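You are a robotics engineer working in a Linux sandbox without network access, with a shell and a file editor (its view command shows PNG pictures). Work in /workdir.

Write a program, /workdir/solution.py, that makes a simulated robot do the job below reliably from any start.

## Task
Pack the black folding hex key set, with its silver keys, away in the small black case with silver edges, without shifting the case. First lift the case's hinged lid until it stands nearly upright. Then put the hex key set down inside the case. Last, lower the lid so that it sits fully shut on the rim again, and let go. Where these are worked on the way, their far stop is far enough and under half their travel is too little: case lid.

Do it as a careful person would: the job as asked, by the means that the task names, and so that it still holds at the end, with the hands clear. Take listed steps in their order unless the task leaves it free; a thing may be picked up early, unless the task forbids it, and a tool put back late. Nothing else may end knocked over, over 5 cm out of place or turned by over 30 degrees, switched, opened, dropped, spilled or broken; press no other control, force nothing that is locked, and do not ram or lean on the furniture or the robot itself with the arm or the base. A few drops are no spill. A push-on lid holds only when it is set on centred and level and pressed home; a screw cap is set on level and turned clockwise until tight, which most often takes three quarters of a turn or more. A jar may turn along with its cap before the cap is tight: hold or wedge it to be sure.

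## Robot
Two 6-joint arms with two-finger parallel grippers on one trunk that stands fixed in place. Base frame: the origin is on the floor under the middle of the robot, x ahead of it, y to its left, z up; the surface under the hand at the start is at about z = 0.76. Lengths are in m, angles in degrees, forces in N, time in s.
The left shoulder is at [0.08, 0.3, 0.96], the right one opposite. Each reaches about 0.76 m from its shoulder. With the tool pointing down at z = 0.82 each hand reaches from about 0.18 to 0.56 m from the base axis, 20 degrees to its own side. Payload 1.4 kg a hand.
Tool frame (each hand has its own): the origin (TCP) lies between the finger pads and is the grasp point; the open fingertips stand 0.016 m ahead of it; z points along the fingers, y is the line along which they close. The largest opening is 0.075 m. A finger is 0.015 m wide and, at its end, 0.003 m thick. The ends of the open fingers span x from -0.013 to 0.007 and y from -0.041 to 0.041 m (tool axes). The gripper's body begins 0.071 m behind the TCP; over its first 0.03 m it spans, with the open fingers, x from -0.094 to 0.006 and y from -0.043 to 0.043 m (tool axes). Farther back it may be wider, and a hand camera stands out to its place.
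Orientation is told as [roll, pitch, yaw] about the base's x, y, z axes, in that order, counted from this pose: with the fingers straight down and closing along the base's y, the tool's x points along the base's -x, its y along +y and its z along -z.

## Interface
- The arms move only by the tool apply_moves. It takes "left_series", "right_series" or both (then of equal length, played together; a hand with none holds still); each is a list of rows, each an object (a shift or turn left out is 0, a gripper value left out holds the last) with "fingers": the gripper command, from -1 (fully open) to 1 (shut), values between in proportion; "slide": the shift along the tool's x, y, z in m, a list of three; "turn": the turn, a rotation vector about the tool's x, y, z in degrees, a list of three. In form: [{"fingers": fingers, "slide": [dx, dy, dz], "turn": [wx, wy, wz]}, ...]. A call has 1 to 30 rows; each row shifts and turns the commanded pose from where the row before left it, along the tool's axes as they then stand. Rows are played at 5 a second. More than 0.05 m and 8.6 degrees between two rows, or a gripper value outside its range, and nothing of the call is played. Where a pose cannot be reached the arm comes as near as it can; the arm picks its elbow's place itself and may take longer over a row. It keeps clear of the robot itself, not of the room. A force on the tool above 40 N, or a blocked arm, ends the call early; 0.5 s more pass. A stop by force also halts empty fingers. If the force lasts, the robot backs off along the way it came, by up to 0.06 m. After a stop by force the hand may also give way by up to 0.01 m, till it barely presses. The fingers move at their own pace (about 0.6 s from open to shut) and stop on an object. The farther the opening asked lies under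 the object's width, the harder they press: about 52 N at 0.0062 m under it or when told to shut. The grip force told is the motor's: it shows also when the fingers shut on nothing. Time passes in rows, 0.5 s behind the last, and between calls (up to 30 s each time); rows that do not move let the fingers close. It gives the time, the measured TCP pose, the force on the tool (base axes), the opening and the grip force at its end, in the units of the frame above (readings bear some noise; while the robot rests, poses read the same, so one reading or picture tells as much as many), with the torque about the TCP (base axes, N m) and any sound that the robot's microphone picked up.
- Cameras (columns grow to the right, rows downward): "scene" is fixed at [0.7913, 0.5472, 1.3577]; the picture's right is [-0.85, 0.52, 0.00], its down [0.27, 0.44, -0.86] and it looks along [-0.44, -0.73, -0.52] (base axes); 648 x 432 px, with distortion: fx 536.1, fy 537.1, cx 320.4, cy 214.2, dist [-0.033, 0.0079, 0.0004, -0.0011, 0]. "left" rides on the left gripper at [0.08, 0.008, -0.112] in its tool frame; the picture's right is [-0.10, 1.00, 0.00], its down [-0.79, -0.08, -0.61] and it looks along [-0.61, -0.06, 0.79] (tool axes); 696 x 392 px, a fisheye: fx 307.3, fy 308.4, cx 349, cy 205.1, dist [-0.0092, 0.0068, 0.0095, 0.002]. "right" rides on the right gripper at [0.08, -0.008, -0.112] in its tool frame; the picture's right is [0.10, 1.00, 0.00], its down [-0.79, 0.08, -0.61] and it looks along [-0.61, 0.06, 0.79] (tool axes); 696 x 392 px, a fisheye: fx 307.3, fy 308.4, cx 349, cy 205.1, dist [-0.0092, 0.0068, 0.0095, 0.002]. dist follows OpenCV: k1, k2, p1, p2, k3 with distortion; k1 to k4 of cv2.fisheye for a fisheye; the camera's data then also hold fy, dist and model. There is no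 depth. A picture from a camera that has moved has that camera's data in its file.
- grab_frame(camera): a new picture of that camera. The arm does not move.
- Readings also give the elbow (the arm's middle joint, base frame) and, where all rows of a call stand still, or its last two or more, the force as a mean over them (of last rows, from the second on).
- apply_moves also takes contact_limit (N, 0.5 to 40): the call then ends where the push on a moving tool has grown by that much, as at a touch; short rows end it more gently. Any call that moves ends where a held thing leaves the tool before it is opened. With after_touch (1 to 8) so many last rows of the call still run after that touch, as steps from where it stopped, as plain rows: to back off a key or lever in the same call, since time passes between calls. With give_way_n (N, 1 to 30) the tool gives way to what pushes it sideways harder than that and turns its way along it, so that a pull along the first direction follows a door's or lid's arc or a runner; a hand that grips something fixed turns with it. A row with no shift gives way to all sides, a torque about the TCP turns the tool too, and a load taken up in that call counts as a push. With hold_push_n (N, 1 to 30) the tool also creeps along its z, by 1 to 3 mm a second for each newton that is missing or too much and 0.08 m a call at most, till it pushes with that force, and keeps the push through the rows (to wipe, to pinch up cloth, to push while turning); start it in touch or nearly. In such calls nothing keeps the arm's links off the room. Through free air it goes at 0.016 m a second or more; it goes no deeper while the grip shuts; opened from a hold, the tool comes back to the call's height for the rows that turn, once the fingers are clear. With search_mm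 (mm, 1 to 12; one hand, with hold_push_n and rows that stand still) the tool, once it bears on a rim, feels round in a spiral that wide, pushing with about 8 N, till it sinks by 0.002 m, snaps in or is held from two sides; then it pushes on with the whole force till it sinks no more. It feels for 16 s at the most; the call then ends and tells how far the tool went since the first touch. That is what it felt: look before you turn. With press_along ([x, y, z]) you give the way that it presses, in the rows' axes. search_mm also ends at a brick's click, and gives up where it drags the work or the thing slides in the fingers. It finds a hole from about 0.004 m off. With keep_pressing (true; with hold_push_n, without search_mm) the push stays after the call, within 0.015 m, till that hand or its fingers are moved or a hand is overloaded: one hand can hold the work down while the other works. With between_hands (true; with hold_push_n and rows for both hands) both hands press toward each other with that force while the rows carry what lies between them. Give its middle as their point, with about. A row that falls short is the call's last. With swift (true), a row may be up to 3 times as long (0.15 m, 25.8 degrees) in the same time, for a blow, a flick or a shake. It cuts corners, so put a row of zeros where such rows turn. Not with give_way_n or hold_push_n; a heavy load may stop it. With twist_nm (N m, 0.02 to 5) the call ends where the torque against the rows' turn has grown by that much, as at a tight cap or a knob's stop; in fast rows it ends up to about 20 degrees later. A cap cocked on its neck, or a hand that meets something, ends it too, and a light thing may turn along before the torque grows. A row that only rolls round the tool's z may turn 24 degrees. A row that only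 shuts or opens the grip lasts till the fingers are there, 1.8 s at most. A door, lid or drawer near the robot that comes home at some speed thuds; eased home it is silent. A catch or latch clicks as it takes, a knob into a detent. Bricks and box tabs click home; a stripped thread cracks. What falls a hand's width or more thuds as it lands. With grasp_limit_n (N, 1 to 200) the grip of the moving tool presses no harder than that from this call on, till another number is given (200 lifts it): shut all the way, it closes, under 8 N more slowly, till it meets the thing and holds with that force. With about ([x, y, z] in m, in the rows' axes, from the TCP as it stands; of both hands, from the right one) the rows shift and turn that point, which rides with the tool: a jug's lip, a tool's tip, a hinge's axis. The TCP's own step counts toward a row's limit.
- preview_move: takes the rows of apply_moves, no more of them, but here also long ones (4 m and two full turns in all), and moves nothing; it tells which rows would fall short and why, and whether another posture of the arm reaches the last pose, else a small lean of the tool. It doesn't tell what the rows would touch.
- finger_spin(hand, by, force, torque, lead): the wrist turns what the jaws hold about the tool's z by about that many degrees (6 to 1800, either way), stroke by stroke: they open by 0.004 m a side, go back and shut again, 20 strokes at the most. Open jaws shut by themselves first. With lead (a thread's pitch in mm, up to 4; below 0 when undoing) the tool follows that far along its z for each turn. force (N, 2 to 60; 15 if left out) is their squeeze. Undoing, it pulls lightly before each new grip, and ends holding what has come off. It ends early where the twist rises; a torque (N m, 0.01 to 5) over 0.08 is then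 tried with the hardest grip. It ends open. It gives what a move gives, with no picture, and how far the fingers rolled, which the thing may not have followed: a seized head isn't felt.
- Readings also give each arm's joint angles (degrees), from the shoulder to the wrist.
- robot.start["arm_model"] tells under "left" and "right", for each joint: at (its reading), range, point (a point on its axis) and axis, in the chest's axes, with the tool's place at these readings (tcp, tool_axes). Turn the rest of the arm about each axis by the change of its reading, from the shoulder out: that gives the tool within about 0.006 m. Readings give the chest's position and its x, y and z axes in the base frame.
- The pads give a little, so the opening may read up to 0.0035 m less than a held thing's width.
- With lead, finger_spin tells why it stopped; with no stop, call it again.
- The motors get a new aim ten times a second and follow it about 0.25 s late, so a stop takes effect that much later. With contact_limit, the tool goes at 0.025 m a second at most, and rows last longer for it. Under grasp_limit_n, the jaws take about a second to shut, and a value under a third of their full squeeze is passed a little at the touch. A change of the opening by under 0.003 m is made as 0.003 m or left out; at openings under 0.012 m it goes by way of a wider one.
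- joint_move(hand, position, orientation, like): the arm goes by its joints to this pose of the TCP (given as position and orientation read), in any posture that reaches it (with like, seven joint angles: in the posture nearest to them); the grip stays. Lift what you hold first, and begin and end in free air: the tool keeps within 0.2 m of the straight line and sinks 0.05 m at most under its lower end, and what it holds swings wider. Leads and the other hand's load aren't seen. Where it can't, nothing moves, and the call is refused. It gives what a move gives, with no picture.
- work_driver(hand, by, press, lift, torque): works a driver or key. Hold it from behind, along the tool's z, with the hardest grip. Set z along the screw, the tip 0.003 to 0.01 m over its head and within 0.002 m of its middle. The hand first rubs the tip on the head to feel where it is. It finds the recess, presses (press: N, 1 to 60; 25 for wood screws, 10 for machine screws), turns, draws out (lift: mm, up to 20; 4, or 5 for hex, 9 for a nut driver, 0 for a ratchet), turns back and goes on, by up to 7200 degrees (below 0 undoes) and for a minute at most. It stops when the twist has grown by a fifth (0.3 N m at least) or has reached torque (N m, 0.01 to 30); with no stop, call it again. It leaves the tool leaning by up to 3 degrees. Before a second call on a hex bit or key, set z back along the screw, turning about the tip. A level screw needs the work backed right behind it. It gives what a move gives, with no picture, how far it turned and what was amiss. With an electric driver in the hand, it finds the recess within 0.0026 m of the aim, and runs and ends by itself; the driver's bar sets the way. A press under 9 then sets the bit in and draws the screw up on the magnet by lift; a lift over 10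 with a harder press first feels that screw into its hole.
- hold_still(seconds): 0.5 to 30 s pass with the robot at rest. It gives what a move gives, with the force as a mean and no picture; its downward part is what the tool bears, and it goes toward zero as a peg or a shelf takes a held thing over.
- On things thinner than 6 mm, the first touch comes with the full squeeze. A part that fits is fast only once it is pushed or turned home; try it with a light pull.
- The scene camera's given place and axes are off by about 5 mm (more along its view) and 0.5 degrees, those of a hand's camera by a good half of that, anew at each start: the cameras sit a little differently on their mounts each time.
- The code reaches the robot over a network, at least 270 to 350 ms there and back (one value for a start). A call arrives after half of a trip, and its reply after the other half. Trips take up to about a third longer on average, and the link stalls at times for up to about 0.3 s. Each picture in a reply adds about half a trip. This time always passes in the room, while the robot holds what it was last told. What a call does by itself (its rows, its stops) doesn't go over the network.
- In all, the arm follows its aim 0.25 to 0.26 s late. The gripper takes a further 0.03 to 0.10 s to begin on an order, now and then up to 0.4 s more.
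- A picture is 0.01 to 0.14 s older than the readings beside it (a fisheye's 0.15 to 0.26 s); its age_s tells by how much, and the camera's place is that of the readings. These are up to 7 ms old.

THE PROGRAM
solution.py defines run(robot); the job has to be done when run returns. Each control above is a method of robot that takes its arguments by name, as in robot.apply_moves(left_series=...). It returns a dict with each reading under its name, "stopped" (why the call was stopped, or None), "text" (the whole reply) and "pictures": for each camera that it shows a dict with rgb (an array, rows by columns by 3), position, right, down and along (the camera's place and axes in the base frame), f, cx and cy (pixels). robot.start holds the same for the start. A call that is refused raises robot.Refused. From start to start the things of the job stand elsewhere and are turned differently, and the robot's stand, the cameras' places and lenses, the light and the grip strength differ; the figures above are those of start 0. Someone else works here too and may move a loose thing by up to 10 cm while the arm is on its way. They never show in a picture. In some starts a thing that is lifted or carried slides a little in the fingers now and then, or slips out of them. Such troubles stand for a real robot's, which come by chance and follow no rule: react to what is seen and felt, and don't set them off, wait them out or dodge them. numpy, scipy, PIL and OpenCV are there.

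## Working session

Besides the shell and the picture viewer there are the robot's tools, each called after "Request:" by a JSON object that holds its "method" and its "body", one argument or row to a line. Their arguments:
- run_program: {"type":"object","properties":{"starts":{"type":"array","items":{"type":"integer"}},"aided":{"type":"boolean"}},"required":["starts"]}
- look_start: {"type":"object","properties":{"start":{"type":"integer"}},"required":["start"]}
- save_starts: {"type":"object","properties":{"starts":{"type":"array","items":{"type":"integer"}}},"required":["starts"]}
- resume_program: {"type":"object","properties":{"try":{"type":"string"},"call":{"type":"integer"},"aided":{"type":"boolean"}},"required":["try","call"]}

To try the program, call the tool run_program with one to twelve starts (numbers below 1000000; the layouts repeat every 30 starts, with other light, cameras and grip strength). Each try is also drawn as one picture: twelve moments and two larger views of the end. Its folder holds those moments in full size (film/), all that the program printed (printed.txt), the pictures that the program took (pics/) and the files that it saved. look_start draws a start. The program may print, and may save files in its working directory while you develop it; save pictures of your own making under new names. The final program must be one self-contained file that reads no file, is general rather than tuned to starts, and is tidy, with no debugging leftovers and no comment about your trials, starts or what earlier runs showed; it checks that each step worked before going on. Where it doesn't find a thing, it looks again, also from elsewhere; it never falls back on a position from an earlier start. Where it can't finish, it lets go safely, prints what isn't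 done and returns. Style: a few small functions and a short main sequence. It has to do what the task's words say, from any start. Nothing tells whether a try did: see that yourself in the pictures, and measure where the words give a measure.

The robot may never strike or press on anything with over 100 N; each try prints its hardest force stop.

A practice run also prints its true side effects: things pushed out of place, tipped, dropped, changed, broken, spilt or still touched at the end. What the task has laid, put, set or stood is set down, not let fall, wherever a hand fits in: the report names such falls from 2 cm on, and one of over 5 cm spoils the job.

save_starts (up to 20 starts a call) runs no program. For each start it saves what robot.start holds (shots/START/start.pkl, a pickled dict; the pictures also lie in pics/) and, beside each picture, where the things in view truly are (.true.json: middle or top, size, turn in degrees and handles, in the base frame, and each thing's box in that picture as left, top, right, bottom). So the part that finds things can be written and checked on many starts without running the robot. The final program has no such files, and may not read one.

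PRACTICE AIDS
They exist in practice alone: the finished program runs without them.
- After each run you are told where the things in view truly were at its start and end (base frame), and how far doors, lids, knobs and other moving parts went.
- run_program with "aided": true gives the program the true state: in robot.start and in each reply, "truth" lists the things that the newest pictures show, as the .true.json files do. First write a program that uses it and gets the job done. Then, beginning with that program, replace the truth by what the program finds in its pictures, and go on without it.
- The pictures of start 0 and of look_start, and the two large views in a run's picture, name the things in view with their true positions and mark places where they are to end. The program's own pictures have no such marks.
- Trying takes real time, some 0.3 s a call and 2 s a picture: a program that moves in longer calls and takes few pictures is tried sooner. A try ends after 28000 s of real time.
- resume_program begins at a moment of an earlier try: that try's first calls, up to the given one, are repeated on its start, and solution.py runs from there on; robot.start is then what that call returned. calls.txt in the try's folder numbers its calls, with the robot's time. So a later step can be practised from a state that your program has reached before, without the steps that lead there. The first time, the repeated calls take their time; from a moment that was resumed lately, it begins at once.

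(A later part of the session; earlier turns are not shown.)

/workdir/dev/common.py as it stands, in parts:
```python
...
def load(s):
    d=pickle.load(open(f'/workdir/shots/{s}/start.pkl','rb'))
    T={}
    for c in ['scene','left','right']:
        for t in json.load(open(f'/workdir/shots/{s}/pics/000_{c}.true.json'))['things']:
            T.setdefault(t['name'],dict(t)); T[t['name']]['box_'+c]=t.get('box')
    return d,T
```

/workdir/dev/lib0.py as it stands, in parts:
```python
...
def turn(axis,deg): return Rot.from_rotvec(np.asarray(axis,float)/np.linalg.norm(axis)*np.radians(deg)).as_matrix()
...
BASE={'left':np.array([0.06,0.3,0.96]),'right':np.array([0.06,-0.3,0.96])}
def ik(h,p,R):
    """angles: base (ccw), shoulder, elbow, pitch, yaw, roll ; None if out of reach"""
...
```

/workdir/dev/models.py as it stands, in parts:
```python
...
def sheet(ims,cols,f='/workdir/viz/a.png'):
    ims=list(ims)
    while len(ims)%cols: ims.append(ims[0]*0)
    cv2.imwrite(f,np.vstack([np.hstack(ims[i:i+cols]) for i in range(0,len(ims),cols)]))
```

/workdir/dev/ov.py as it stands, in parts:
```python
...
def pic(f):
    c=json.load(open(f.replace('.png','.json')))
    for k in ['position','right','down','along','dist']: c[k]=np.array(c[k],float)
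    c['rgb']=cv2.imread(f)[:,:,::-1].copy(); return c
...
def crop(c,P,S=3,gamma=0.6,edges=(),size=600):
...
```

```bash
cd /workdir; cat dev/vis.py; cat dev/models.py; cat dev/t1.py; cat dev/common.py dev/ov.py dev/mont.py
```

```text
import cv2
import numpy as np
from scipy.ndimage import map_coordinates
from scipy.spatial import ConvexHull
from scipy.spatial.transform import Rotation

TABLE = 0.76
X, Y, Z = np.eye(3)
AIR, BLACK, METAL, GREY, HIDDEN = range(5)


def unit(v):
    return v / np.linalg.norm(v, axis=-1, keepdims=True)


def rot(degrees):
    return Rotation.from_rotvec(degrees, degrees=True).as_matrix()


def frame(R=np.eye(3), p=(0, 0, 0)):
    R, p = np.asarray(R), np.asarray(p)
    T = np.zeros(np.broadcast_shapes(R.shape[:-2], p.shape[:-1]) + (4, 4))
    T[..., :3, :3], T[..., :3, 3], T[..., 3, 3] = R, p, 1
    return T


def place(T, points):
    return points @ np.swapaxes(T[..., :3, :3], -1, -2) + T[..., None, :3, 3]


class Solid:
    """A convex part: its bounding planes, and points and directions along its edges."""

    def __init__(self, look, corners):
        corners = np.array(corners, float)
        self.look, self.planes = look, np.unique(ConvexHull(corners).equations.round(6), axis=0)
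        on = np.abs(corners @ self.planes[:, :3].T + self.planes[:, 3]) < 1e-5
        points, along = [], []
        for i, j in zip(*np.nonzero(np.triu(on.astype(int) @ on.T >= 2, 1))):
            edge = corners[j] - corners[i]
            n = int(np.linalg.norm(edge) / 0.004) + 1
            points += [corners[i] + edge * (k + 0.5) / n for k in range(n)]
            along += [unit(edge)] * n
        self.points, self.along = np.array(points), np.array(along)

    def hit(self, origin, rays):
        """How far along each ray the part is met."""
        slope = rays @ self.planes[:, :3].T + 1e-12
        t = -(self.planes[:, :3] @ origin + self.planes[:, 3]) / slope
        enter, leave = np.where(slope < 0, t, 0).max(1), np.where(slope > 0, t, 9).min(1)
        return np.where(enter < leave, enter, 9)


def box(look, xs, ys, zs):
    return Solid(look, [(x, y, z) for x in xs for y in ys for z in zs])


class Picture:
    def __init__(self, data):
        self.data = data
        self.pose = frame(np.stack([data[k] for k in ('right', 'down', 'along')], 1), data['position'])
        rgb = cv2.GaussianBlur(data['rgb'].astype(np.float32), (0, 0), 0.7)
        self.planes = np.stack([rgb[..., 0], np.maximum(rgb[..., 0] - rgb[..., 2], 0)])

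    def pixel(self, points):
        x, y, z = np.moveaxis((points - self.pose[:3, 3]) @ self.pose[:3, :3], -1, 0)
        c, k = self.data, self.data['dist']
        r = np.hypot(x, y) + 1e-9
        if c['model'] == 'fisheye':
            a = np.minimum(np.arctan2(r, z), 1.5)
            s = a * np.polyval([*k[::-1], 1], a * a) / r
        else:
            a = np.minimum(r / np.maximum(z, 1e-6), 1.5)
            s = a * np.polyval([k[1], k[0], 1], a * a) / r
        return np.stack([c['cx'] + c['f'] * x * s, c['cy'] + c['fy'] * y * s], -1)

    def inside(self, uv):
        c = self.data
        ok = ((uv > 3) & (uv < np.array(c['rgb'].shape[1::-1]) - 4)).all(-1)
        return ok & (np.hypot(uv[..., 0] - c['cx'], uv[..., 1] - c['cy']) < (1.08 * c['f'] if c['model'] == 'fisheye' else 1e4))

    def value(self, plane, uv, order=1):
        return map_coordinates(self.planes, np.broadcast_arrays(plane, uv[..., 1], uv[..., 0]), order=order, mode='nearest')

    def contrast(self, plane, uv, step, order=1):
        dark, light = self.value(plane, uv - step, order), self.value(plane, uv + step, order)
        return (light - dark) / (light + dark + 25)


def outline(pic, scene):
    """The edges of scene[0..] that show as a step: group, local point, colour plane, direction to the lighter side."""
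    eye = pic.pose[:3, 3]
    parts = [(g, s, T, np.linalg.inv(T)) for g, (solids, T) in enumerate(scene) for s in solids]
    drawn = [part for part in parts if part[1].look != HIDDEN]
    group = np.concatenate([[g] * len(s.points) for g, s, _, _ in drawn])
    local = np.concatenate([s.points for _, s, _, _ in drawn])
    points = np.concatenate([place(T, s.points) for _, s, T, _ in drawn])
    along = np.concatenate([s.along @ T[:3, :3].T for _, s, T, _ in drawn])
    rays = points - eye
    reach = np.linalg.norm(rays, axis=1, keepdims=True)
    across = unit(np.cross(along, rays)) * reach / pic.data['f']
    fan = np.concatenate([rays + k * across for k in (-2, -0.1, 0.1, 2)])
    depth = np.stack([s.hit(place(inv, eye)[0], fan @ inv[:3, :3].T) for _, s, _, inv in parts])
    looks = np.where(depth.min(0) < 9, np.array([s.look for _, s, _, _ in parts])[depth.argmin(0)], AIR).reshape(4, -1)
    a, b = looks[1:3]
    ok = (a != b) & (looks != HIDDEN).all(0) & (depth.min(0).reshape(4, -1)[1:3].min(0) > 1 - 0.002 / reach[:, 0])
    black = (a == BLACK) | (b == BLACK)
    kind = np.where(black, BLACK, GREY)
    ok &= ((a == kind) != (b == kind)) & ((looks[0] == kind) != (looks[3] == kind))
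    uv = pic.pixel(points)
    ok &= pic.inside(uv)
    tangent = pic.pixel(points + 1e-3 * along) - uv
    normal = unit(tangent[:, ::-1] * [1, -1])
    normal *= (np.sign(((pic.pixel(points + across) - uv) * normal).sum(1)) * np.where(a == kind, 1, -1))[:, None]
    return group[ok], local[ok], np.where(black, 0, 1)[ok], normal[ok]


def positions(scene, group, local):
    T = np.stack([T for _, T in scene])[group]
    return np.einsum('nij,nj->ni', T[:, :3, :3], local) + T[:, :3, 3]


def edge_offsets(pic, plane, uv, normal, span):
    """For each edge point: how far along its normal the picture's step lies, and how clear it is."""
    t = np.arange(-span - 2, span + 2.1, 0.5)
    line = pic.value(plane[:, None], uv[:, None] + t[:, None] * normal[:, None])
    rise, level = line[:, 4:] - line[:, :-4], line[:, 4:] + line[:, :-4] + 25
    t = t[2:-2]
    peak = (rise[:, 1:-1] >= rise[:, :-2]) & (rise[:, 1:-1] >= rise[:, 2:])
    clear = np.minimum(rise / level, 0.3)[:, 1:-1] / 0.3 * peak
    i = (clear * np.exp(-0.7 * (t[1:-1] / span) ** 2)).argmax(1)
    n = np.arange(len(uv))
    a, b, c = rise[n, i], rise[n, i + 1], rise[n, i + 2]
    return t[i + 1] + 0.25 * np.clip((a - c) / (a - 2 * b + c - 1e-6), -1, 1), np.clip(clear[n, i] * 2 - 0.4, 0, 1)


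def fit(pic, model, prior, sigma, start=None, spans=(10, 7, 5, 3, 2, 2)):
    """Adjust the numbers of model(numbers) till its edges lie on the picture's. Gives them and the share of edges found."""
    x, sigma = np.array(prior if start is None else start, float), np.asarray(sigma, float)
    free = np.nonzero(sigma)[0]
    for span in spans:
        group, local, plane, normal = outline(pic, model(x))
        if len(group) < 20:
            return x, 0.0
        pixels = lambda v: pic.pixel(positions(model(v), group, local))
        uv = pixels(x)
        offset, clear = edge_offsets(pic, plane, uv, normal, span)
        J = np.stack([((pixels(x + 0.01 * sigma * np.eye(len(x))[k]) - uv) * normal).sum(1) * 100 for k in free], 1)
        step = np.zeros(len(free))
        for scale in (0.6, 0.4, 0.3, 0.3):
            w = 0.3 * clear / (1 + ((offset - J @ step) / (scale * span)) ** 2) ** 2
            step = np.linalg.solve(J.T * w @ J + np.eye(len(free)), J.T * w @ offset + (prior - x)[free] / sigma[free])
        x[free] += step * sigma[free]
    return x, float(np.mean(clear * np.exp(-((offset - J @ step) / 1.5) ** 2)))
from vis import *
CASE=dict(a=0.0675,b=0.0375,sw=0.010,sp=0.0007,seam=0.090,pb=0.108,pt=0.112,po=0.0005,t0=-0.051,t1=-0.029,tz0=0.101,tz1=0.112,tp=0.005)
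def case_solids(d):
    a,b,sw,sp=d['a'],d['b'],d['sw'],d['sp']
    strip=lambda i,j,zs:box(METAL,(i*(a-sw),i*(a+sp)),(j*(b-sw),j*(b+sp)),zs)
    body=[box(BLACK,(-a,a),(-b,b),(0,d['seam']+0.0001))]+[strip(i,j,(0,d['seam'])) for i in(-1,1) for j in(-1,1)]
    po=d['po']
    lid=[box(BLACK,(-a,a),(-b,b),(d['seam']-0.0001,d['pb'])),box(METAL,(-a-po,a+po),(-b-po,b+po),(d['pb'],d['pt'])),box(GREY,(-a-po,a+po),(-b-po,b+po),(d['pt'],d['pt']+0.0001)),
         box(GREY,(d['t0'],d['t1']),(-b-d['tp'],-b),(d['tz0'],d['tz1']))]+[strip(i,-1,(d['seam'],d['pb'])) for i in(-1,1)]
    return body,lid
HINGE=np.array([0,0.038,0.09])
def hinge(a):
    R=rot([-a,0,0]);return frame(R,HINGE-R@HINGE)
FING=dict(xs=0.004,zt=0.016,w=0.011,x1=-0.058,z1=-0.036,t0=0.003,t1=0.006,zm=-0.015,t2=0.02,zb=-0.052,tt=0.003)
def finger_solids(d,s,look=BLACK):
    xm=d['xs']-d['w']+(d['x1']-d['xs']+d['w'])*(d['zt']-d['zm'])/(d['zt']-d['z1'])
    tip=[(x,s*y,d['zt']) for x in(d['xs'],d['xs']-d['w']) for y in(0,d['t0'])]
    mid=[(x,s*y,d['zm']) for x in(d['xs'],xm) for y in(0,d['t1'])]
    xb=d['xs']-d['w']+(d['x1']-d['xs']+d['w'])*(d['zt']-d['zb'])/(d['zt']-d['z1'])
    base=[(x,s*y,d['zb']) for x in(d['xs'],xb) for y in(0,d['t2'])]
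    return [Solid(look,tip+mid),Solid(look,mid+base)]
def hand_mask(T,gap):
    out=[]
    for s in(-1,1):
        out.append((MASK[s],T@frame(p=[0,s*gap/2,0])))
    return out+[(BODYMASK,T)]
MASK={s:[Solid(HIDDEN,[(x,s*y,z) for z,xs,ys in[(0.02,(0.008,-0.012),(-0.003,0.007)),(-0.052,(0.008,-0.09),(-0.003,0.024)),(-0.07,(0.008,-0.1),(-0.003,0.024))] for x in xs for y in ys])] for s in(-1,1)}
BODYMASK=[box(HIDDEN,(-0.1,0.008),(-0.045,0.045),(-0.2,-0.058))]
def draw(pic,scene,size=600,gamma=0.6,span=3):
    group,local,plane,normal=outline(pic,scene)
    uv=pic.pixel(positions(scene,group,local));off,clear=edge_offsets(pic,plane,uv,normal,span)
    m=(uv.min(0)+uv.max(0))/2;S=min(size*0.85/np.ptp(uv,axis=0).max(),8)
    M=np.array([[S,0,size/2-m[0]*S],[0,S,size/2-m[1]*S]])
    im=cv2.warpAffine(pic.data['rgb'][:,:,::-1].copy(),M,(size,size),flags=cv2.INTER_CUBIC)
    im=(255*(im/255.)**gamma).astype(np.uint8)
    for a,o,c in zip(uv*S+M[:,2],off,clear): cv2.circle(im,tuple(int(round(v)) for v in a),1,(0,255,0) if c>0.5 and abs(o)<1.2 else (255,0,0),-1)
    return im
def sheet(ims,cols,f='/workdir/viz/a.png'):
    ims=list(ims)
    while len(ims)%cols: ims.append(ims[0]*0)
    cv2.imwrite(f,np.vstack([np.hstack(ims[i:i+cols]) for i in range(0,len(ims),cols)]))
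import sys,time,pickle; sys.path.insert(0,'/workdir/dev')
from ov import pic as loadpic
from models import *
from common import load
np.set_printoptions(precision=4,suppress=True,linewidth=200)
MOUNT={'left':frame(np.array([[-0.098,0.995,0],[-0.787,-0.0775,-0.612],[-0.609,-0.06,0.791]]).T,[0.08,0.008,-0.112]),'right':frame(np.array([[0.098,0.995,0],[-0.787,0.0775,-0.612],[-0.609,0.06,0.791]]).T,[0.08,-0.008,-0.112])}
S=[('runs/004_start16/pics/003_right',(0.442,-0.029,-71),0.075),('runs/004_start16/pics/005_right',(0.442,-0.029,-71),0.075),('runs/004_start16/pics/008_right',(0.442,-0.029,-71),0.075),('runs/006_start22/pics/007_right',(0.431,-0.157,-149),0),('runs/006_start22/pics/034_right',(0.435,-0.154,-151),0),
('runs/007_start21/pics/009_left',(0.466,-0.168,-142),0),('shots/1/pics/000_right',(0.375,-0.174,135),0.075),('shots/12/pics/000_right',(0.392,-0.253,-135),0.075),('shots/16/pics/000_right',(0.442,-0.029,-71),0.075),('shots/22/pics/000_right',(0.431,-0.157,-149),0.075),('shots/5/pics/000_right',(0.366,-0.173,32),0.075),('shots/29/pics/000_right',(0.37,-0.176,53),0.075)]
def mk(pic,h,gap,solids):
    T=pic.pose@np.linalg.inv(MOUNT[h]);eye=pic.pose[:3,3]
    def model(x):
        R=rot(x[4:7]);C=frame(R,eye-R@eye)@frame(rot([0,0,x[3]]),x[:3])
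        return [(solids[0],C),(solids[1],C@hinge(x[7]))]+hand_mask(T,gap)
    return model
if __name__=='__main__':
    ims=[];res=[]
    for f,(x,y,yaw),gap in S:
        pic=Picture(loadpic(f+'.png'));h=f.split('_')[-1]
        m=mk(pic,h,gap,case_solids(CASE));t=time.time()
        v,q=fit(pic,m,np.array([x,y,0.76,yaw,0,0,0,0]),[0.01,0.01,0.01,0.5,3,3,3,0],spans=(24,20,14,10,7,5,3,2,2))
        print(f,v-[x,y,0.76,yaw,0,0,0,0],round(q,2),round(time.time()-t,2));ims.append(draw(pic,m(v),480));res.append(v)
    sheet(ims,4);pickle.dump(res,open('/workdir/dev/t1.pkl','wb'))
import pickle, json, numpy as np, cv2, glob
def load(s):
    d=pickle.load(open(f'/workdir/shots/{s}/start.pkl','rb'))
    T={}
    for c in ['scene','left','right']:
        for t in json.load(open(f'/workdir/shots/{s}/pics/000_{c}.true.json'))['things']:
            T.setdefault(t['name'],dict(t)); T[t['name']]['box_'+c]=t.get('box')
    return d,T
import sys,json; sys.path.insert(0,'/workdir/dev')
from lib0 import *
def pic(f):
    c=json.load(open(f.replace('.png','.json')))
    for k in ['position','right','down','along','dist']: c[k]=np.array(c[k],float)
    c['rgb']=cv2.imread(f)[:,:,::-1].copy(); return c
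def boxedges(lo,hi):
    E=[]
    for ax in range(3):
        o=[i for i in range(3) if i!=ax]
        for a in (lo,hi):
            for b in (lo,hi):
                p=np.zeros(3);p[o[0]]=a[o[0]];p[o[1]]=b[o[1]];q=p.copy();p[ax]=lo[ax];q[ax]=hi[ax];E.append((p,q))
    return E
def crop(c,P,S=3,gamma=0.6,edges=(),size=600):
    uv=project(c,P);m=(uv.min(0)+uv.max(0))/2
    S=min(size*0.9/np.ptp(uv,axis=0).max(),8)
    M=np.array([[S,0,size/2-m[0]*S],[0,S,size/2-m[1]*S]])
    im=cv2.warpAffine(c['rgb'][:,:,::-1].copy(),M,(size,size),flags=cv2.INTER_CUBIC)
    im=(255*(im/255.)**gamma).astype(np.uint8)
    for p,q in edges:
        w=project(c,np.linspace(p,q,24))*S+M[:,2]
        for a in w: cv2.circle(im,tuple(int(round(v)) for v in a),1,(0,255,0),-1)
    return im
import sys,cv2,numpy as np
out=sys.argv[1];cols=int(sys.argv[2]);sc=float(sys.argv[3]);fs=sys.argv[4:]
ims=[]
for f in fs:
    im=cv2.imread(f); im=cv2.resize(im,None,fx=sc,fy=sc,interpolation=cv2.INTER_CUBIC if sc>1 else cv2.INTER_AREA)
    cv2.putText(im,'/'.join(f.split('/')[-3:]).replace('/pics','').replace('.png',''),(5,15),0,0.5,(0,255,0),1); ims.append(im)
H=max(i.shape[0] for i in ims);W=max(i.shape[1] for i in ims)
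ims=[cv2.copyMakeBorder(i,0,H-i.shape[0],0,W-i.shape[1],0) for i in ims]
while len(ims)%cols: ims.append(ims[0]*0)
cv2.imwrite(out,np.vstack([np.hstack(ims[i:i+cols]) for i in range(0,len(ims),cols)]))
```

```bash
cd /workdir; ls shots/0 shots/0/pics; cat shots/0/pics/000_scene.true.json | head -c 2500; ls runs/*/pics | head -120
```

```text
shots/0:
pics
start.pkl

shots/0/pics:
000_left.json
000_left.png
000_left.true.json
000_right.json
000_right.png
000_right.true.json
000_scene.json
000_scene.png
000_scene.true.json
{"time_s": 0.0, "things": [{"name": "case lid", "centre": [0.579, -0.156, 0.861], "handles": [[0.579, -0.099, 0.867]], "moves": "turns", "axis": [0.71, 0.71, 0.0], "pivot": [0.606, -0.183, 0.85], "now": -0.0, "shut_open": [0.0, 88.0], "box": [164, 217, 244, 281]}, {"name": "folding hex key set", "centre": [0.494, -0.081, 0.77], "size": [0.094, 0.031, 0.021], "yaw": 175.0, "tilt": 0, "foot_top_z": [0.76, 0.781], "box": [247, 282, 306, 316]}, {"name": "instrument case", "centre": [0.579, -0.156, 0.805], "size": [0.135, 0.075, 0.09], "yaw": -135.0, "tilt": 0, "foot_top_z": [0.76, 0.849], "box": [166, 233, 248, 325]}, {"name": "mode switch", "centre": [0.526, -0.351, 0.823], "handles": [[0.526, -0.351, 0.825]], "moves": "slides", "axis": [-0.71, -0.71, 0.0], "now": 0.0, "shut_open": [0.0, 0.016], "box": [193, 201, 202, 210]}, {"name": "cycle key", "centre": [0.553, -0.321, 0.82], "moves": "slides", "axis": [0.0, 0.0, -1.0], "now": -0.0, "shut_open": [0.0, 0.003], "box": [184, 213, 196, 222]}, {"name": "printed wedge", "centre": [0.383, -0.169, 0.764], "size": [0.026, 0.016, 0.009], "yaw": -135.0, "tilt": 0, "foot_top_z": [0.76, 0.769], "box": [303, 252, 314, 261]}, {"name": "driver power switch", "centre": [0.556, -0.38, 0.823], "handles": [[0.556, -0.38,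 0.825]], "moves": "slides", "axis": [-0.71, -0.71, 0.0], "now": 0.0, "shut_open": [0.0, 0.016], "box": [173, 198, 182, 208]}, {"name": "close key", "centre": [0.576, -0.298, 0.82], "moves": "slides", "axis": [0.0, 0.0, -1.0], "now": -0.0, "shut_open": [0.0, 0.003], "box": [177, 222, 188, 232]}, {"name": "steel base plate", "centre": [0.425, -0.456, 0.766], "size": [0.2, 0.13, 0.012], "yaw": -135.0, "tilt": 0, "foot_top_z": [0.76, 0.772], "box": [192, 170, 267, 222]}, {"name": "claw driver", "centre": [0.573, -0.332, 0.788], "size": [0.17, 0.11, 0.056], "yaw": -135.0, "tilt": 0, "foot_top_z": [0.76, 0.816], "box": [130, 196, 224, 268]}, {"name": "open key", "centre": [0.6, -0.274, 0.82], "moves": "slides", "axis": [0.0, 0.0, -1.0], "now": -0.0, "shut_open": [0.0, 0.003], "box": [168, 232, 180, 242]}, {"name": "thinnest hex key", "centre": [0.479, -0.089, 0.782], "handles": [[0.493, -0.09, 0.787]], "moves": "turns", "axis": [-0.08, -1.0, 0.0], "pivot": [0.457, -0.087, 0.771], "now": 17.0, "shut_open": [0.0, 180.0], "box": [270, 285, 297, 289]}, {"name": "thin hex key", "centre": [0.483, -0.085, 0.782], "handles": [[0.498, -0.086, 0.786]], "moves": "turns", "axis": [-0.08, -1.0, 0.0], "pivot": [0.458, -0.083, 0.runs/003_start16/pics:
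000_left.json
000_left.png
000_right.json
000_right.png
000_scene.json
000_scene.png

runs/004_start16/pics:
000_left.json
000_left.png
000_right.json
000_right.png
000_scene.json
000_scene.png
003_right.json
003_right.png
005_right.json
005_right.png
008_right.json
008_right.png
015_left.json
015_left.png
018_left.json
018_left.png

runs/005_start14/pics:
000_left.json
000_left.png
000_right.json
000_right.png
000_scene.json
000_scene.png
004_left.json
004_left.png
008_left.json
008_left.png
012_left.json
012_left.png
015_left.json
015_left.png
018_left.json
018_left.png
021_left.json
021_left.png
025_left.json
025_left.png
027_left.json
027_left.png
028_right.json
028_right.png
031_right.json
031_right.png

runs/006_start22/pics:
000_left.json
000_left.png
000_right.json
000_right.png
000_scene.json
000_scene.png
002_scene.json
002_scene.png
007_right.json
007_right.png
024_right.json
024_right.png
034_right.json
034_right.png
035_scene.json
035_scene.png
039_right.json
039_right.png

runs/007_start21/pics:
000_left.json
000_left.png
000_right.json
000_right.png
000_scene.json
000_scene.png
002_scene.json
002_scene.png
009_left.json
009_left.png
028_left.json
028_left.png
048_left.json
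048_left.png
050_scene.json
050_scene.png
057_left.json
057_left.png
086_left.json
086_left.png
088_left.json
088_left.png
089_scene.json
089_scene.png

runs/008_start21/pics:
000_left.json
000_left.png
000_right.json
000_right.png
000_scene.json
000_scene.png
002_scene.json
002_scene.png
010_left.json
010_left.png
016_left.json
016_left.png
024_left.json
024_left.png
031_left.json
031_left.png
048_left.json
048_left.png
052_left.json
```

View /workdir/viz/a.png

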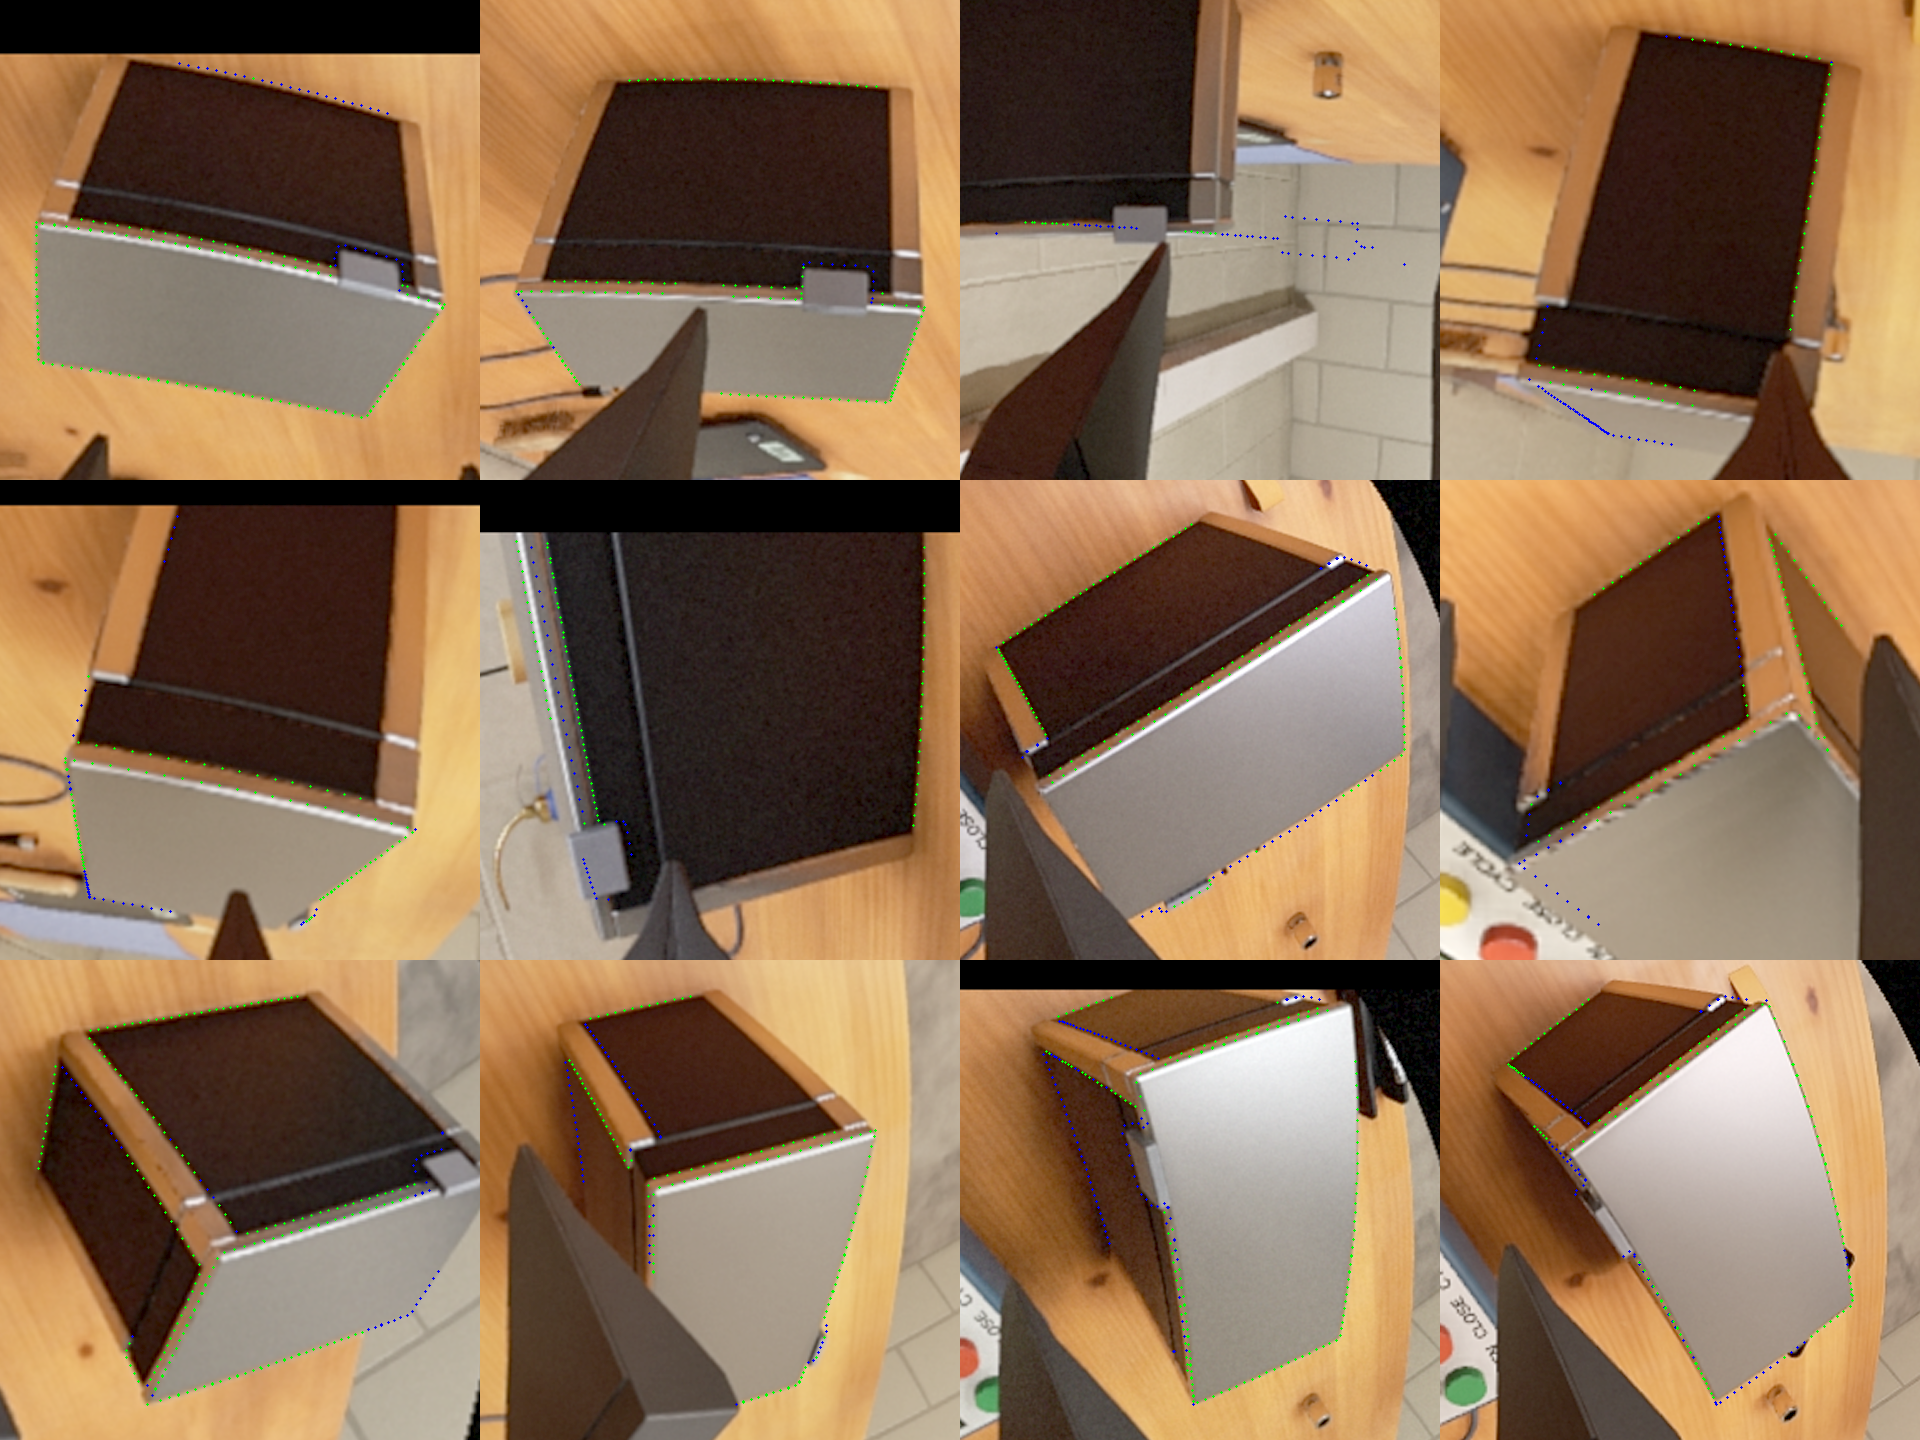

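```bash
cd /workdir; cat > dev/lay.py <<'E'
import sys; sys.path.insert(0,'/workdir/dev')
from lib0 import *
from common import load
def ok(q): return q is not None and q[6]<0.511 and abs(q[3])<85 and abs(q[4])<85 and abs(q[5])<115 and q[2]<150
for s in range(30):
    d,T=load(s);c=T['instrument case'];x=T['folding hex key set']
    C=np.array(c['centre']);Rc=turn([0,0,1],c['yaw']);u,v=Rc[:,0],Rc[:,1]
    out=f"{s:2d} c({C[0]:.2f},{C[1]:.2f}) "
    for h in('right','left'):
        e=C-BASE[h];r=np.hypot(*e[:2]);fa=(np.degrees(np.arctan2(-v[1],-v[0])-np.arctan2(-e[1],-e[0]))+180)%360-180
        out+=f"|{h[0]} r{r:.2f} f{fa:4.0f} "
        for th in(0,85):
            H=C+0.038*v;H[2]=0.85
            P=H+turn(-u,th)@(-0.04*u-0.079*v+[0,0,0.017])
            good=[]
            for b in range(-90,91,5): # tool direction: 0 = down, +90 = pointing to +v (at the face)
                z=np.sin(np.radians(b))*v-np.cos(np.radians(b))*np.array([0,0,1.])
                for sg in(1,-1):
                    y=sg*u;R=np.stack([np.cross(y,z),y,z],1)
                    if ok(ik(h,P-0.013*z,R)): good.append(b)
            good=sorted(set(good))
            out+=(f"[{good[0]:3d},{good[-1]:3d}]{'*' if len(good)*5-5<good[-1]-good[0] else ' '}" if good else "[   -   ] ")
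    X=np.array(x['centre'])
    for h in('right','left'):
        e=X-BASE[h];out+=f"|x r{np.hypot(*e[:2]):.2f} {(x['yaw']-np.degrees(np.arctan2(e[1],e[0]))+90)%180-90:3.0f}"
    print(out)
E
python3 dev/lay.py
```

```text
 0 c(0.58,-0.16) |r r0.54 f -61 [ 25, 90] [ 45, 90]*|l r0.69 f  -4 [ 45, 90] [ 70, 90] |x r0.49 -32|x r0.58  36
 1 c(0.38,-0.17) |r r0.34 f-157 [-65, 10] [-60, 10] |l r0.57 f -79 [   -   ] [   -   ] |x r0.46  26|x r0.55 -81
 2 c(0.64,-0.07) |r r0.63 f 115 [-90,-50] [-85,-55] |l r0.69 f 169 [-90,-65] [-90,-45] |x r0.46 -35|x r0.51  41
 3 c(0.56,-0.10) |r r0.54 f -22 [ 15, 90] [ 40, 90] |l r0.64 f  38 [ 35, 90] [ 60, 90] |x r0.35  14|x r0.50 -77
 4 c(0.61,-0.06) |r r0.60 f -61 [ 80, 90] [ 85, 90] |l r0.65 f  -4 [ 35, 90] [ 60, 90] |x r0.73  23|x r0.56  76
 5 c(0.37,-0.17) |r r0.33 f  99 [-80, 50] [-60, 55] |l r0.56 f 179 [-90,-35] [-90,-20] |x r0.33 -14|x r0.41 -86
 6 c(0.50,-0.21) |r r0.45 f -60 [-15, 85] [ 10, 90] |l r0.68 f   0 [ 40, 90] [ 65, 90] |x r0.54 -48|x r0.59  15
 7 c(0.67,0.06) |r r0.71 f   6 [ 45, 90] [ 75, 90] |l r0.66 f  58 [ 40, 90] [ 70, 90] |x r0.57 -27|x r0.45  45
 8 c(0.73,0.06) |r r0.76 f 155 [   -   ] [-90,-65] |l r0.71 f-157 [   -   ] [-90,-60] |x r0.57  65|x r0.59 -52
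 9 c(0.61,-0.16) |r r0.57 f 143 [-90,-30] [-90,-20] |l r0.72 f-163 [   -   ] [-90,-60] |x r0.69 -74|x r0.66 -21
10 c(0.61,-0.12) |r r0.57 f 143 [-90,-35] [-90,-20] |l r0.69 f-161 [-90,-75] [-90,-55] |x r0.47 -86|x r0.56 -15
11 c(0.71,0.05) |r r0.74 f -85 [   -   ] [   -   ] |l r0.69 f -35 [ 65, 90] [   -   ] |x r0.62 -50|x r0.51  13
12 c(0.39,-0.25) |r r0.34 f -53 [-35, 85] [ -5, 90] |l r0.65 f  14 [ 35, 90] [ 55, 90] |x r0.37 -12|x r0.53  70
13 c(0.59,-0.03) |r r0.59 f  33 [ 20, 90] [ 45, 90] |l r0.62 f  92 [   -   ] [   -   ] |x r0.69 -55|x r0.58  -0
14 c(0.65,0.07) |r r0.70 f -13 [ 50, 90] [ 80, 90] |l r0.63 f  40 [ 30, 90] [ 55, 90] |x r0.84 -24|x r0.61  21
15 c(0.68,0.18) |r r0.78 f-131 [   -   ] [   -   ] |l r0.63 f -82 [   -   ] [   -   ] |x r0.60 -11|x r0.57  51
16 c(0.44,-0.03) |r r0.47 f -16 [  0, 80] [ 25, 90] |l r0.50 f  60 [-10, 85] [ 20, 90] |x r0.33 -28|x r0.46  70
17 c(0.71,0.03) |r r0.73 f -39 [   -   ] [   -   ] |l r0.70 f  10 [ 45, 90] [ 70, 90] |x r0.69  55|x r0.57 -69
18 c(0.53,0.02) |r r0.57 f 128 [-90,-30] [-90,-25] |l r0.55 f-167 [-90,-35] [-90,-20] |x r0.41  21|x r0.49 -76
19 c(0.60,-0.07) |r r0.59 f  95 [   -   ] [   -   ] |l r0.66 f 153 [-90,-55] [-90,-40] |x r0.45 -40|x r0.46  43
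20 c(0.68,0.12) |r r0.75 f 118 [   -   ] [   -   ] |l r0.65 f 168 [-90,-50] [-90,-35] |x r0.58 -34|x r0.49  33
21 c(0.47,-0.17) |r r0.43 f -70 [-25, 75] [  5, 85] |l r0.62 f  -3 [ 30, 90] [ 55, 90] |x r0.55 -58|x r0.53   9
22 c(0.43,-0.16) |r r0.40 f -80 [-45, 60] [ -5, 75] |l r0.59 f  -8 [ 25, 90] [ 45, 90] |x r0.52  17|x r0.57  83
23 c(0.73,0.08) |r r0.77 f 121 [   -   ] [   -   ] |l r0.71 f 168 [-90,-70] [-90,-50] |x r0.75   4|x r0.61  55
24 c(0.64,0.03) |r r0.66 f-125 [   -   ] [-90,-90] |l r0.64 f -70 [   -   ] [   -   ] |x r0.79 -37|x r0.67  10
25 c(0.65,0.03) |r r0.67 f 150 [-90,-60] [-90,-45] |l r0.65 f-156 [-90,-65] [-90,-50] |x r0.51   3|x r0.56  71
26 c(0.51,-0.10) |r r0.49 f-132 [-90,-30] [-90,-20] |l r0.60 f -66 [   -   ] [ 90, 90] |x r0.33  19|x r0.56 -81
27 c(0.60,-0.07) |r r0.59 f-156 [-90,-45] [-90,-35] |l r0.66 f -99 [   -   ] [   -   ] |x r0.48  22|x r0.49 -82
28 c(0.68,0.03) |r r0.70 f 101 [   -   ] [   -   ] |l r0.67 f 153 [-90,-60] [-90,-45] |x r0.83  69|x r0.66 -65
29 c(0.37,-0.18) |r r0.33 f 121 [-75, 30] [-85, 30] |l r0.57 f-160 [-90,-40] [-90,-25] |x r0.49 -34|x r0.47  43
```

```bash
cd /workdir; ls runs/008_start21/pics/*.png runs/009_start3/pics/*.png | tr '\n' ' '; python3 dev/mont.py viz/a.png 3 0.9 runs/007_start21/pics/{057,086,088}_left.png runs/007_start21/pics/089_scene.png $(ls runs/009_start3/pics/*_right.png | tail -n +2 | head -3) runs/005_start14/pics/{021,025}_left.png
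```

```text
runs/008_start21/pics/000_left.png runs/008_start21/pics/000_right.png runs/008_start21/pics/000_scene.png runs/008_start21/pics/002_scene.png runs/008_start21/pics/010_left.png runs/008_start21/pics/016_left.png runs/008_start21/pics/024_left.png runs/008_start21/pics/031_left.png runs/008_start21/pics/048_left.png runs/008_start21/pics/052_left.png runs/008_start21/pics/055_left.png runs/009_start3/pics/000_left.png runs/009_start3/pics/000_right.png runs/009_start3/pics/000_scene.png 
```

View /workdir/viz/a.png

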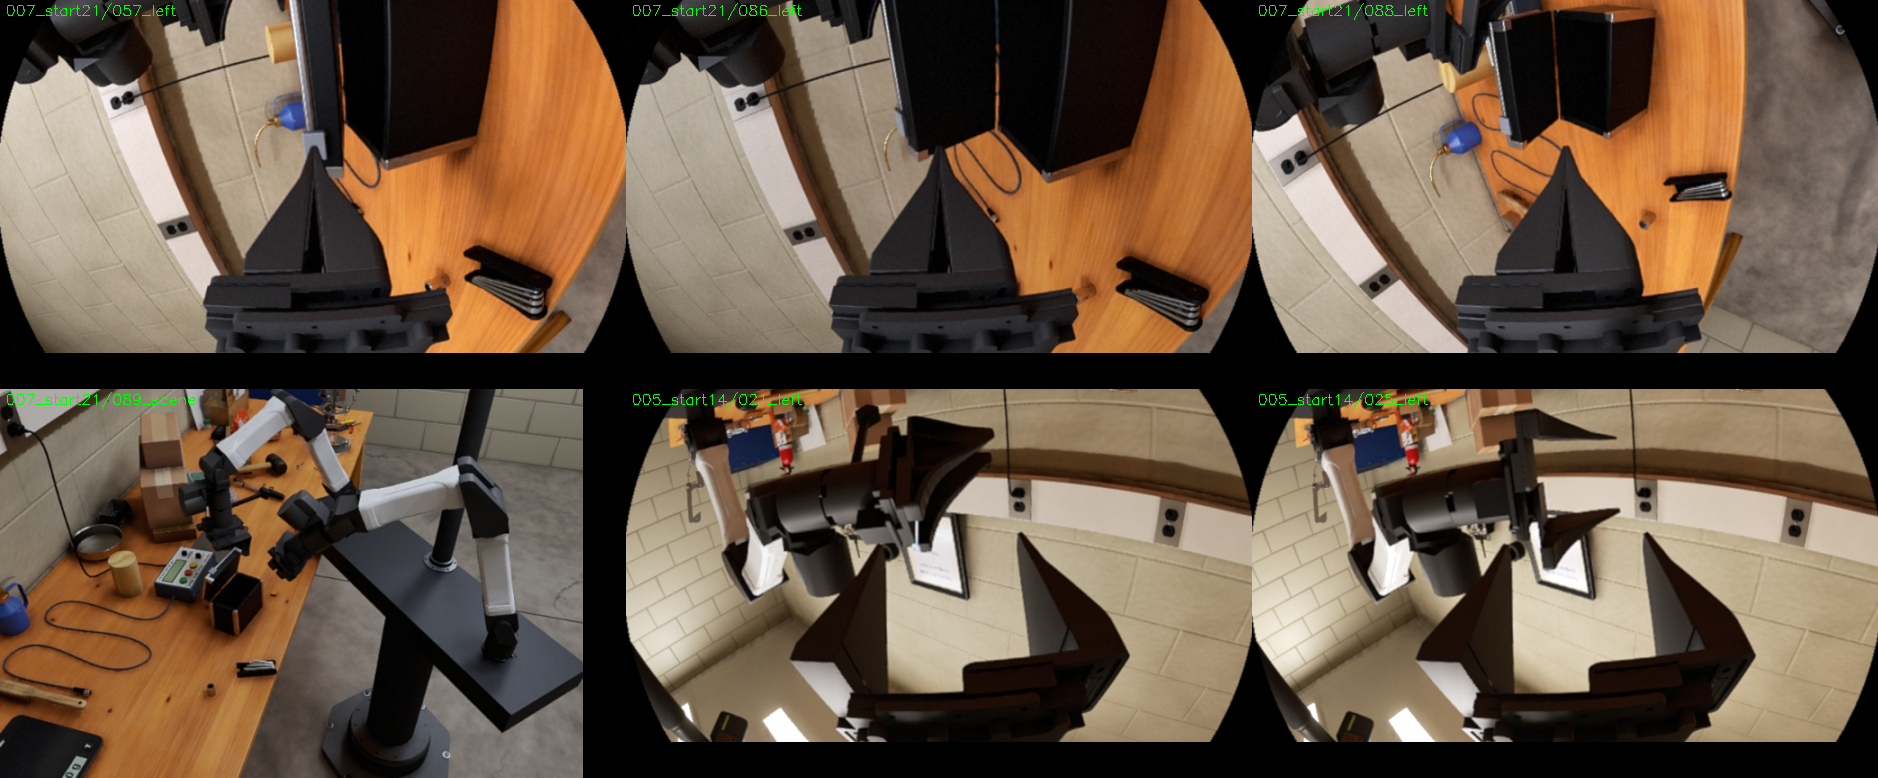

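```bash
cd /workdir; python3 - <<'E'
import sys,json; sys.path.insert(0,'dev')
from ov import *
from common import load
from models import sheet
ims=[]
for f,s in [('runs/008_start21/pics/%03d_left.png'%i,21) for i in(10,16,24,31,48)]+[('shots/%d/pics/000_right.png'%s,s) for s in(3,12,16)]+[('shots/%d/pics/000_scene.png'%s,s) for s in(0,5,9,14)]:
    c=pic(f);x=load(s)[1]['folding hex key set'];R=turn([0,0,1],x['yaw'])
    P=np.array([[a,b,z] for a in(-.06,.06) for b in(-.03,.03) for z in(-.02,.03)])@R.T+x['centre']
    ims.append(crop(c,P,size=420) if '048' not in f else cv2.resize(c['rgb'][:,150:542,::-1],(420,420)))
sheet(ims,4)
for s in (0,1,2,3):
  print([(t['name'],t['now']) for t in load(s)[1].values() if 'hex key' in t['name'] and 'now' in t])
d,T=load(0);x=T['folding hex key set'];R=turn([0,0,1],x['yaw'])
for t in T.values():
    if 'hex key' in t['name'] and 'now' in t: print(t['name'],R.T@(np.array(t['pivot'])-x['centre']),R.T@(np.array(t['centre'])-x['centre']),R.T@(np.array(t['handles'][0])-x['centre']),R.T@t['axis'])
E
```

```text
[('thinnest hex key', 17.0), ('thin hex key', 13.0), ('thick hex key', 9.0), ('thickest hex key', 3.8)]
[('thinnest hex key', 17.0), ('thin hex key', 13.0), ('thick hex key', 9.0), ('thickest hex key', 3.8)]
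[('thickest hex key', 3.8), ('thick hex key', 9.0), ('thin hex key', 13.0), ('thinnest hex key', 17.0)]
[('thickest hex key', 3.8), ('thick hex key', 9.0), ('thin hex key', 13.0), ('thinnest hex key', 17.0)]
thinnest hex key [0.0363 0.0092 0.001 ] [0.0142 0.0093 0.012 ] [0.0002 0.0091 0.017 ] [-0.0075  1.0032  0.    ]
thin hex key [0.0357 0.0051 0.001 ] [0.0106 0.0049 0.012 ] [-0.0044  0.0046  0.016 ] [-0.0075  1.0032  0.    ]
thick hex key [0.0361 0.0001 0.001 ] [ 0.0071 -0.0004  0.011 ] [-0.01   -0.0009  0.014 ] [-0.0075  1.0032  0.    ]
thickest hex key [ 0.0367 -0.0068  0.001 ] [ 0.0036 -0.0067  0.009 ] [-0.0164 -0.0075  0.011 ] [-0.0075  1.0032  0.    ]
```

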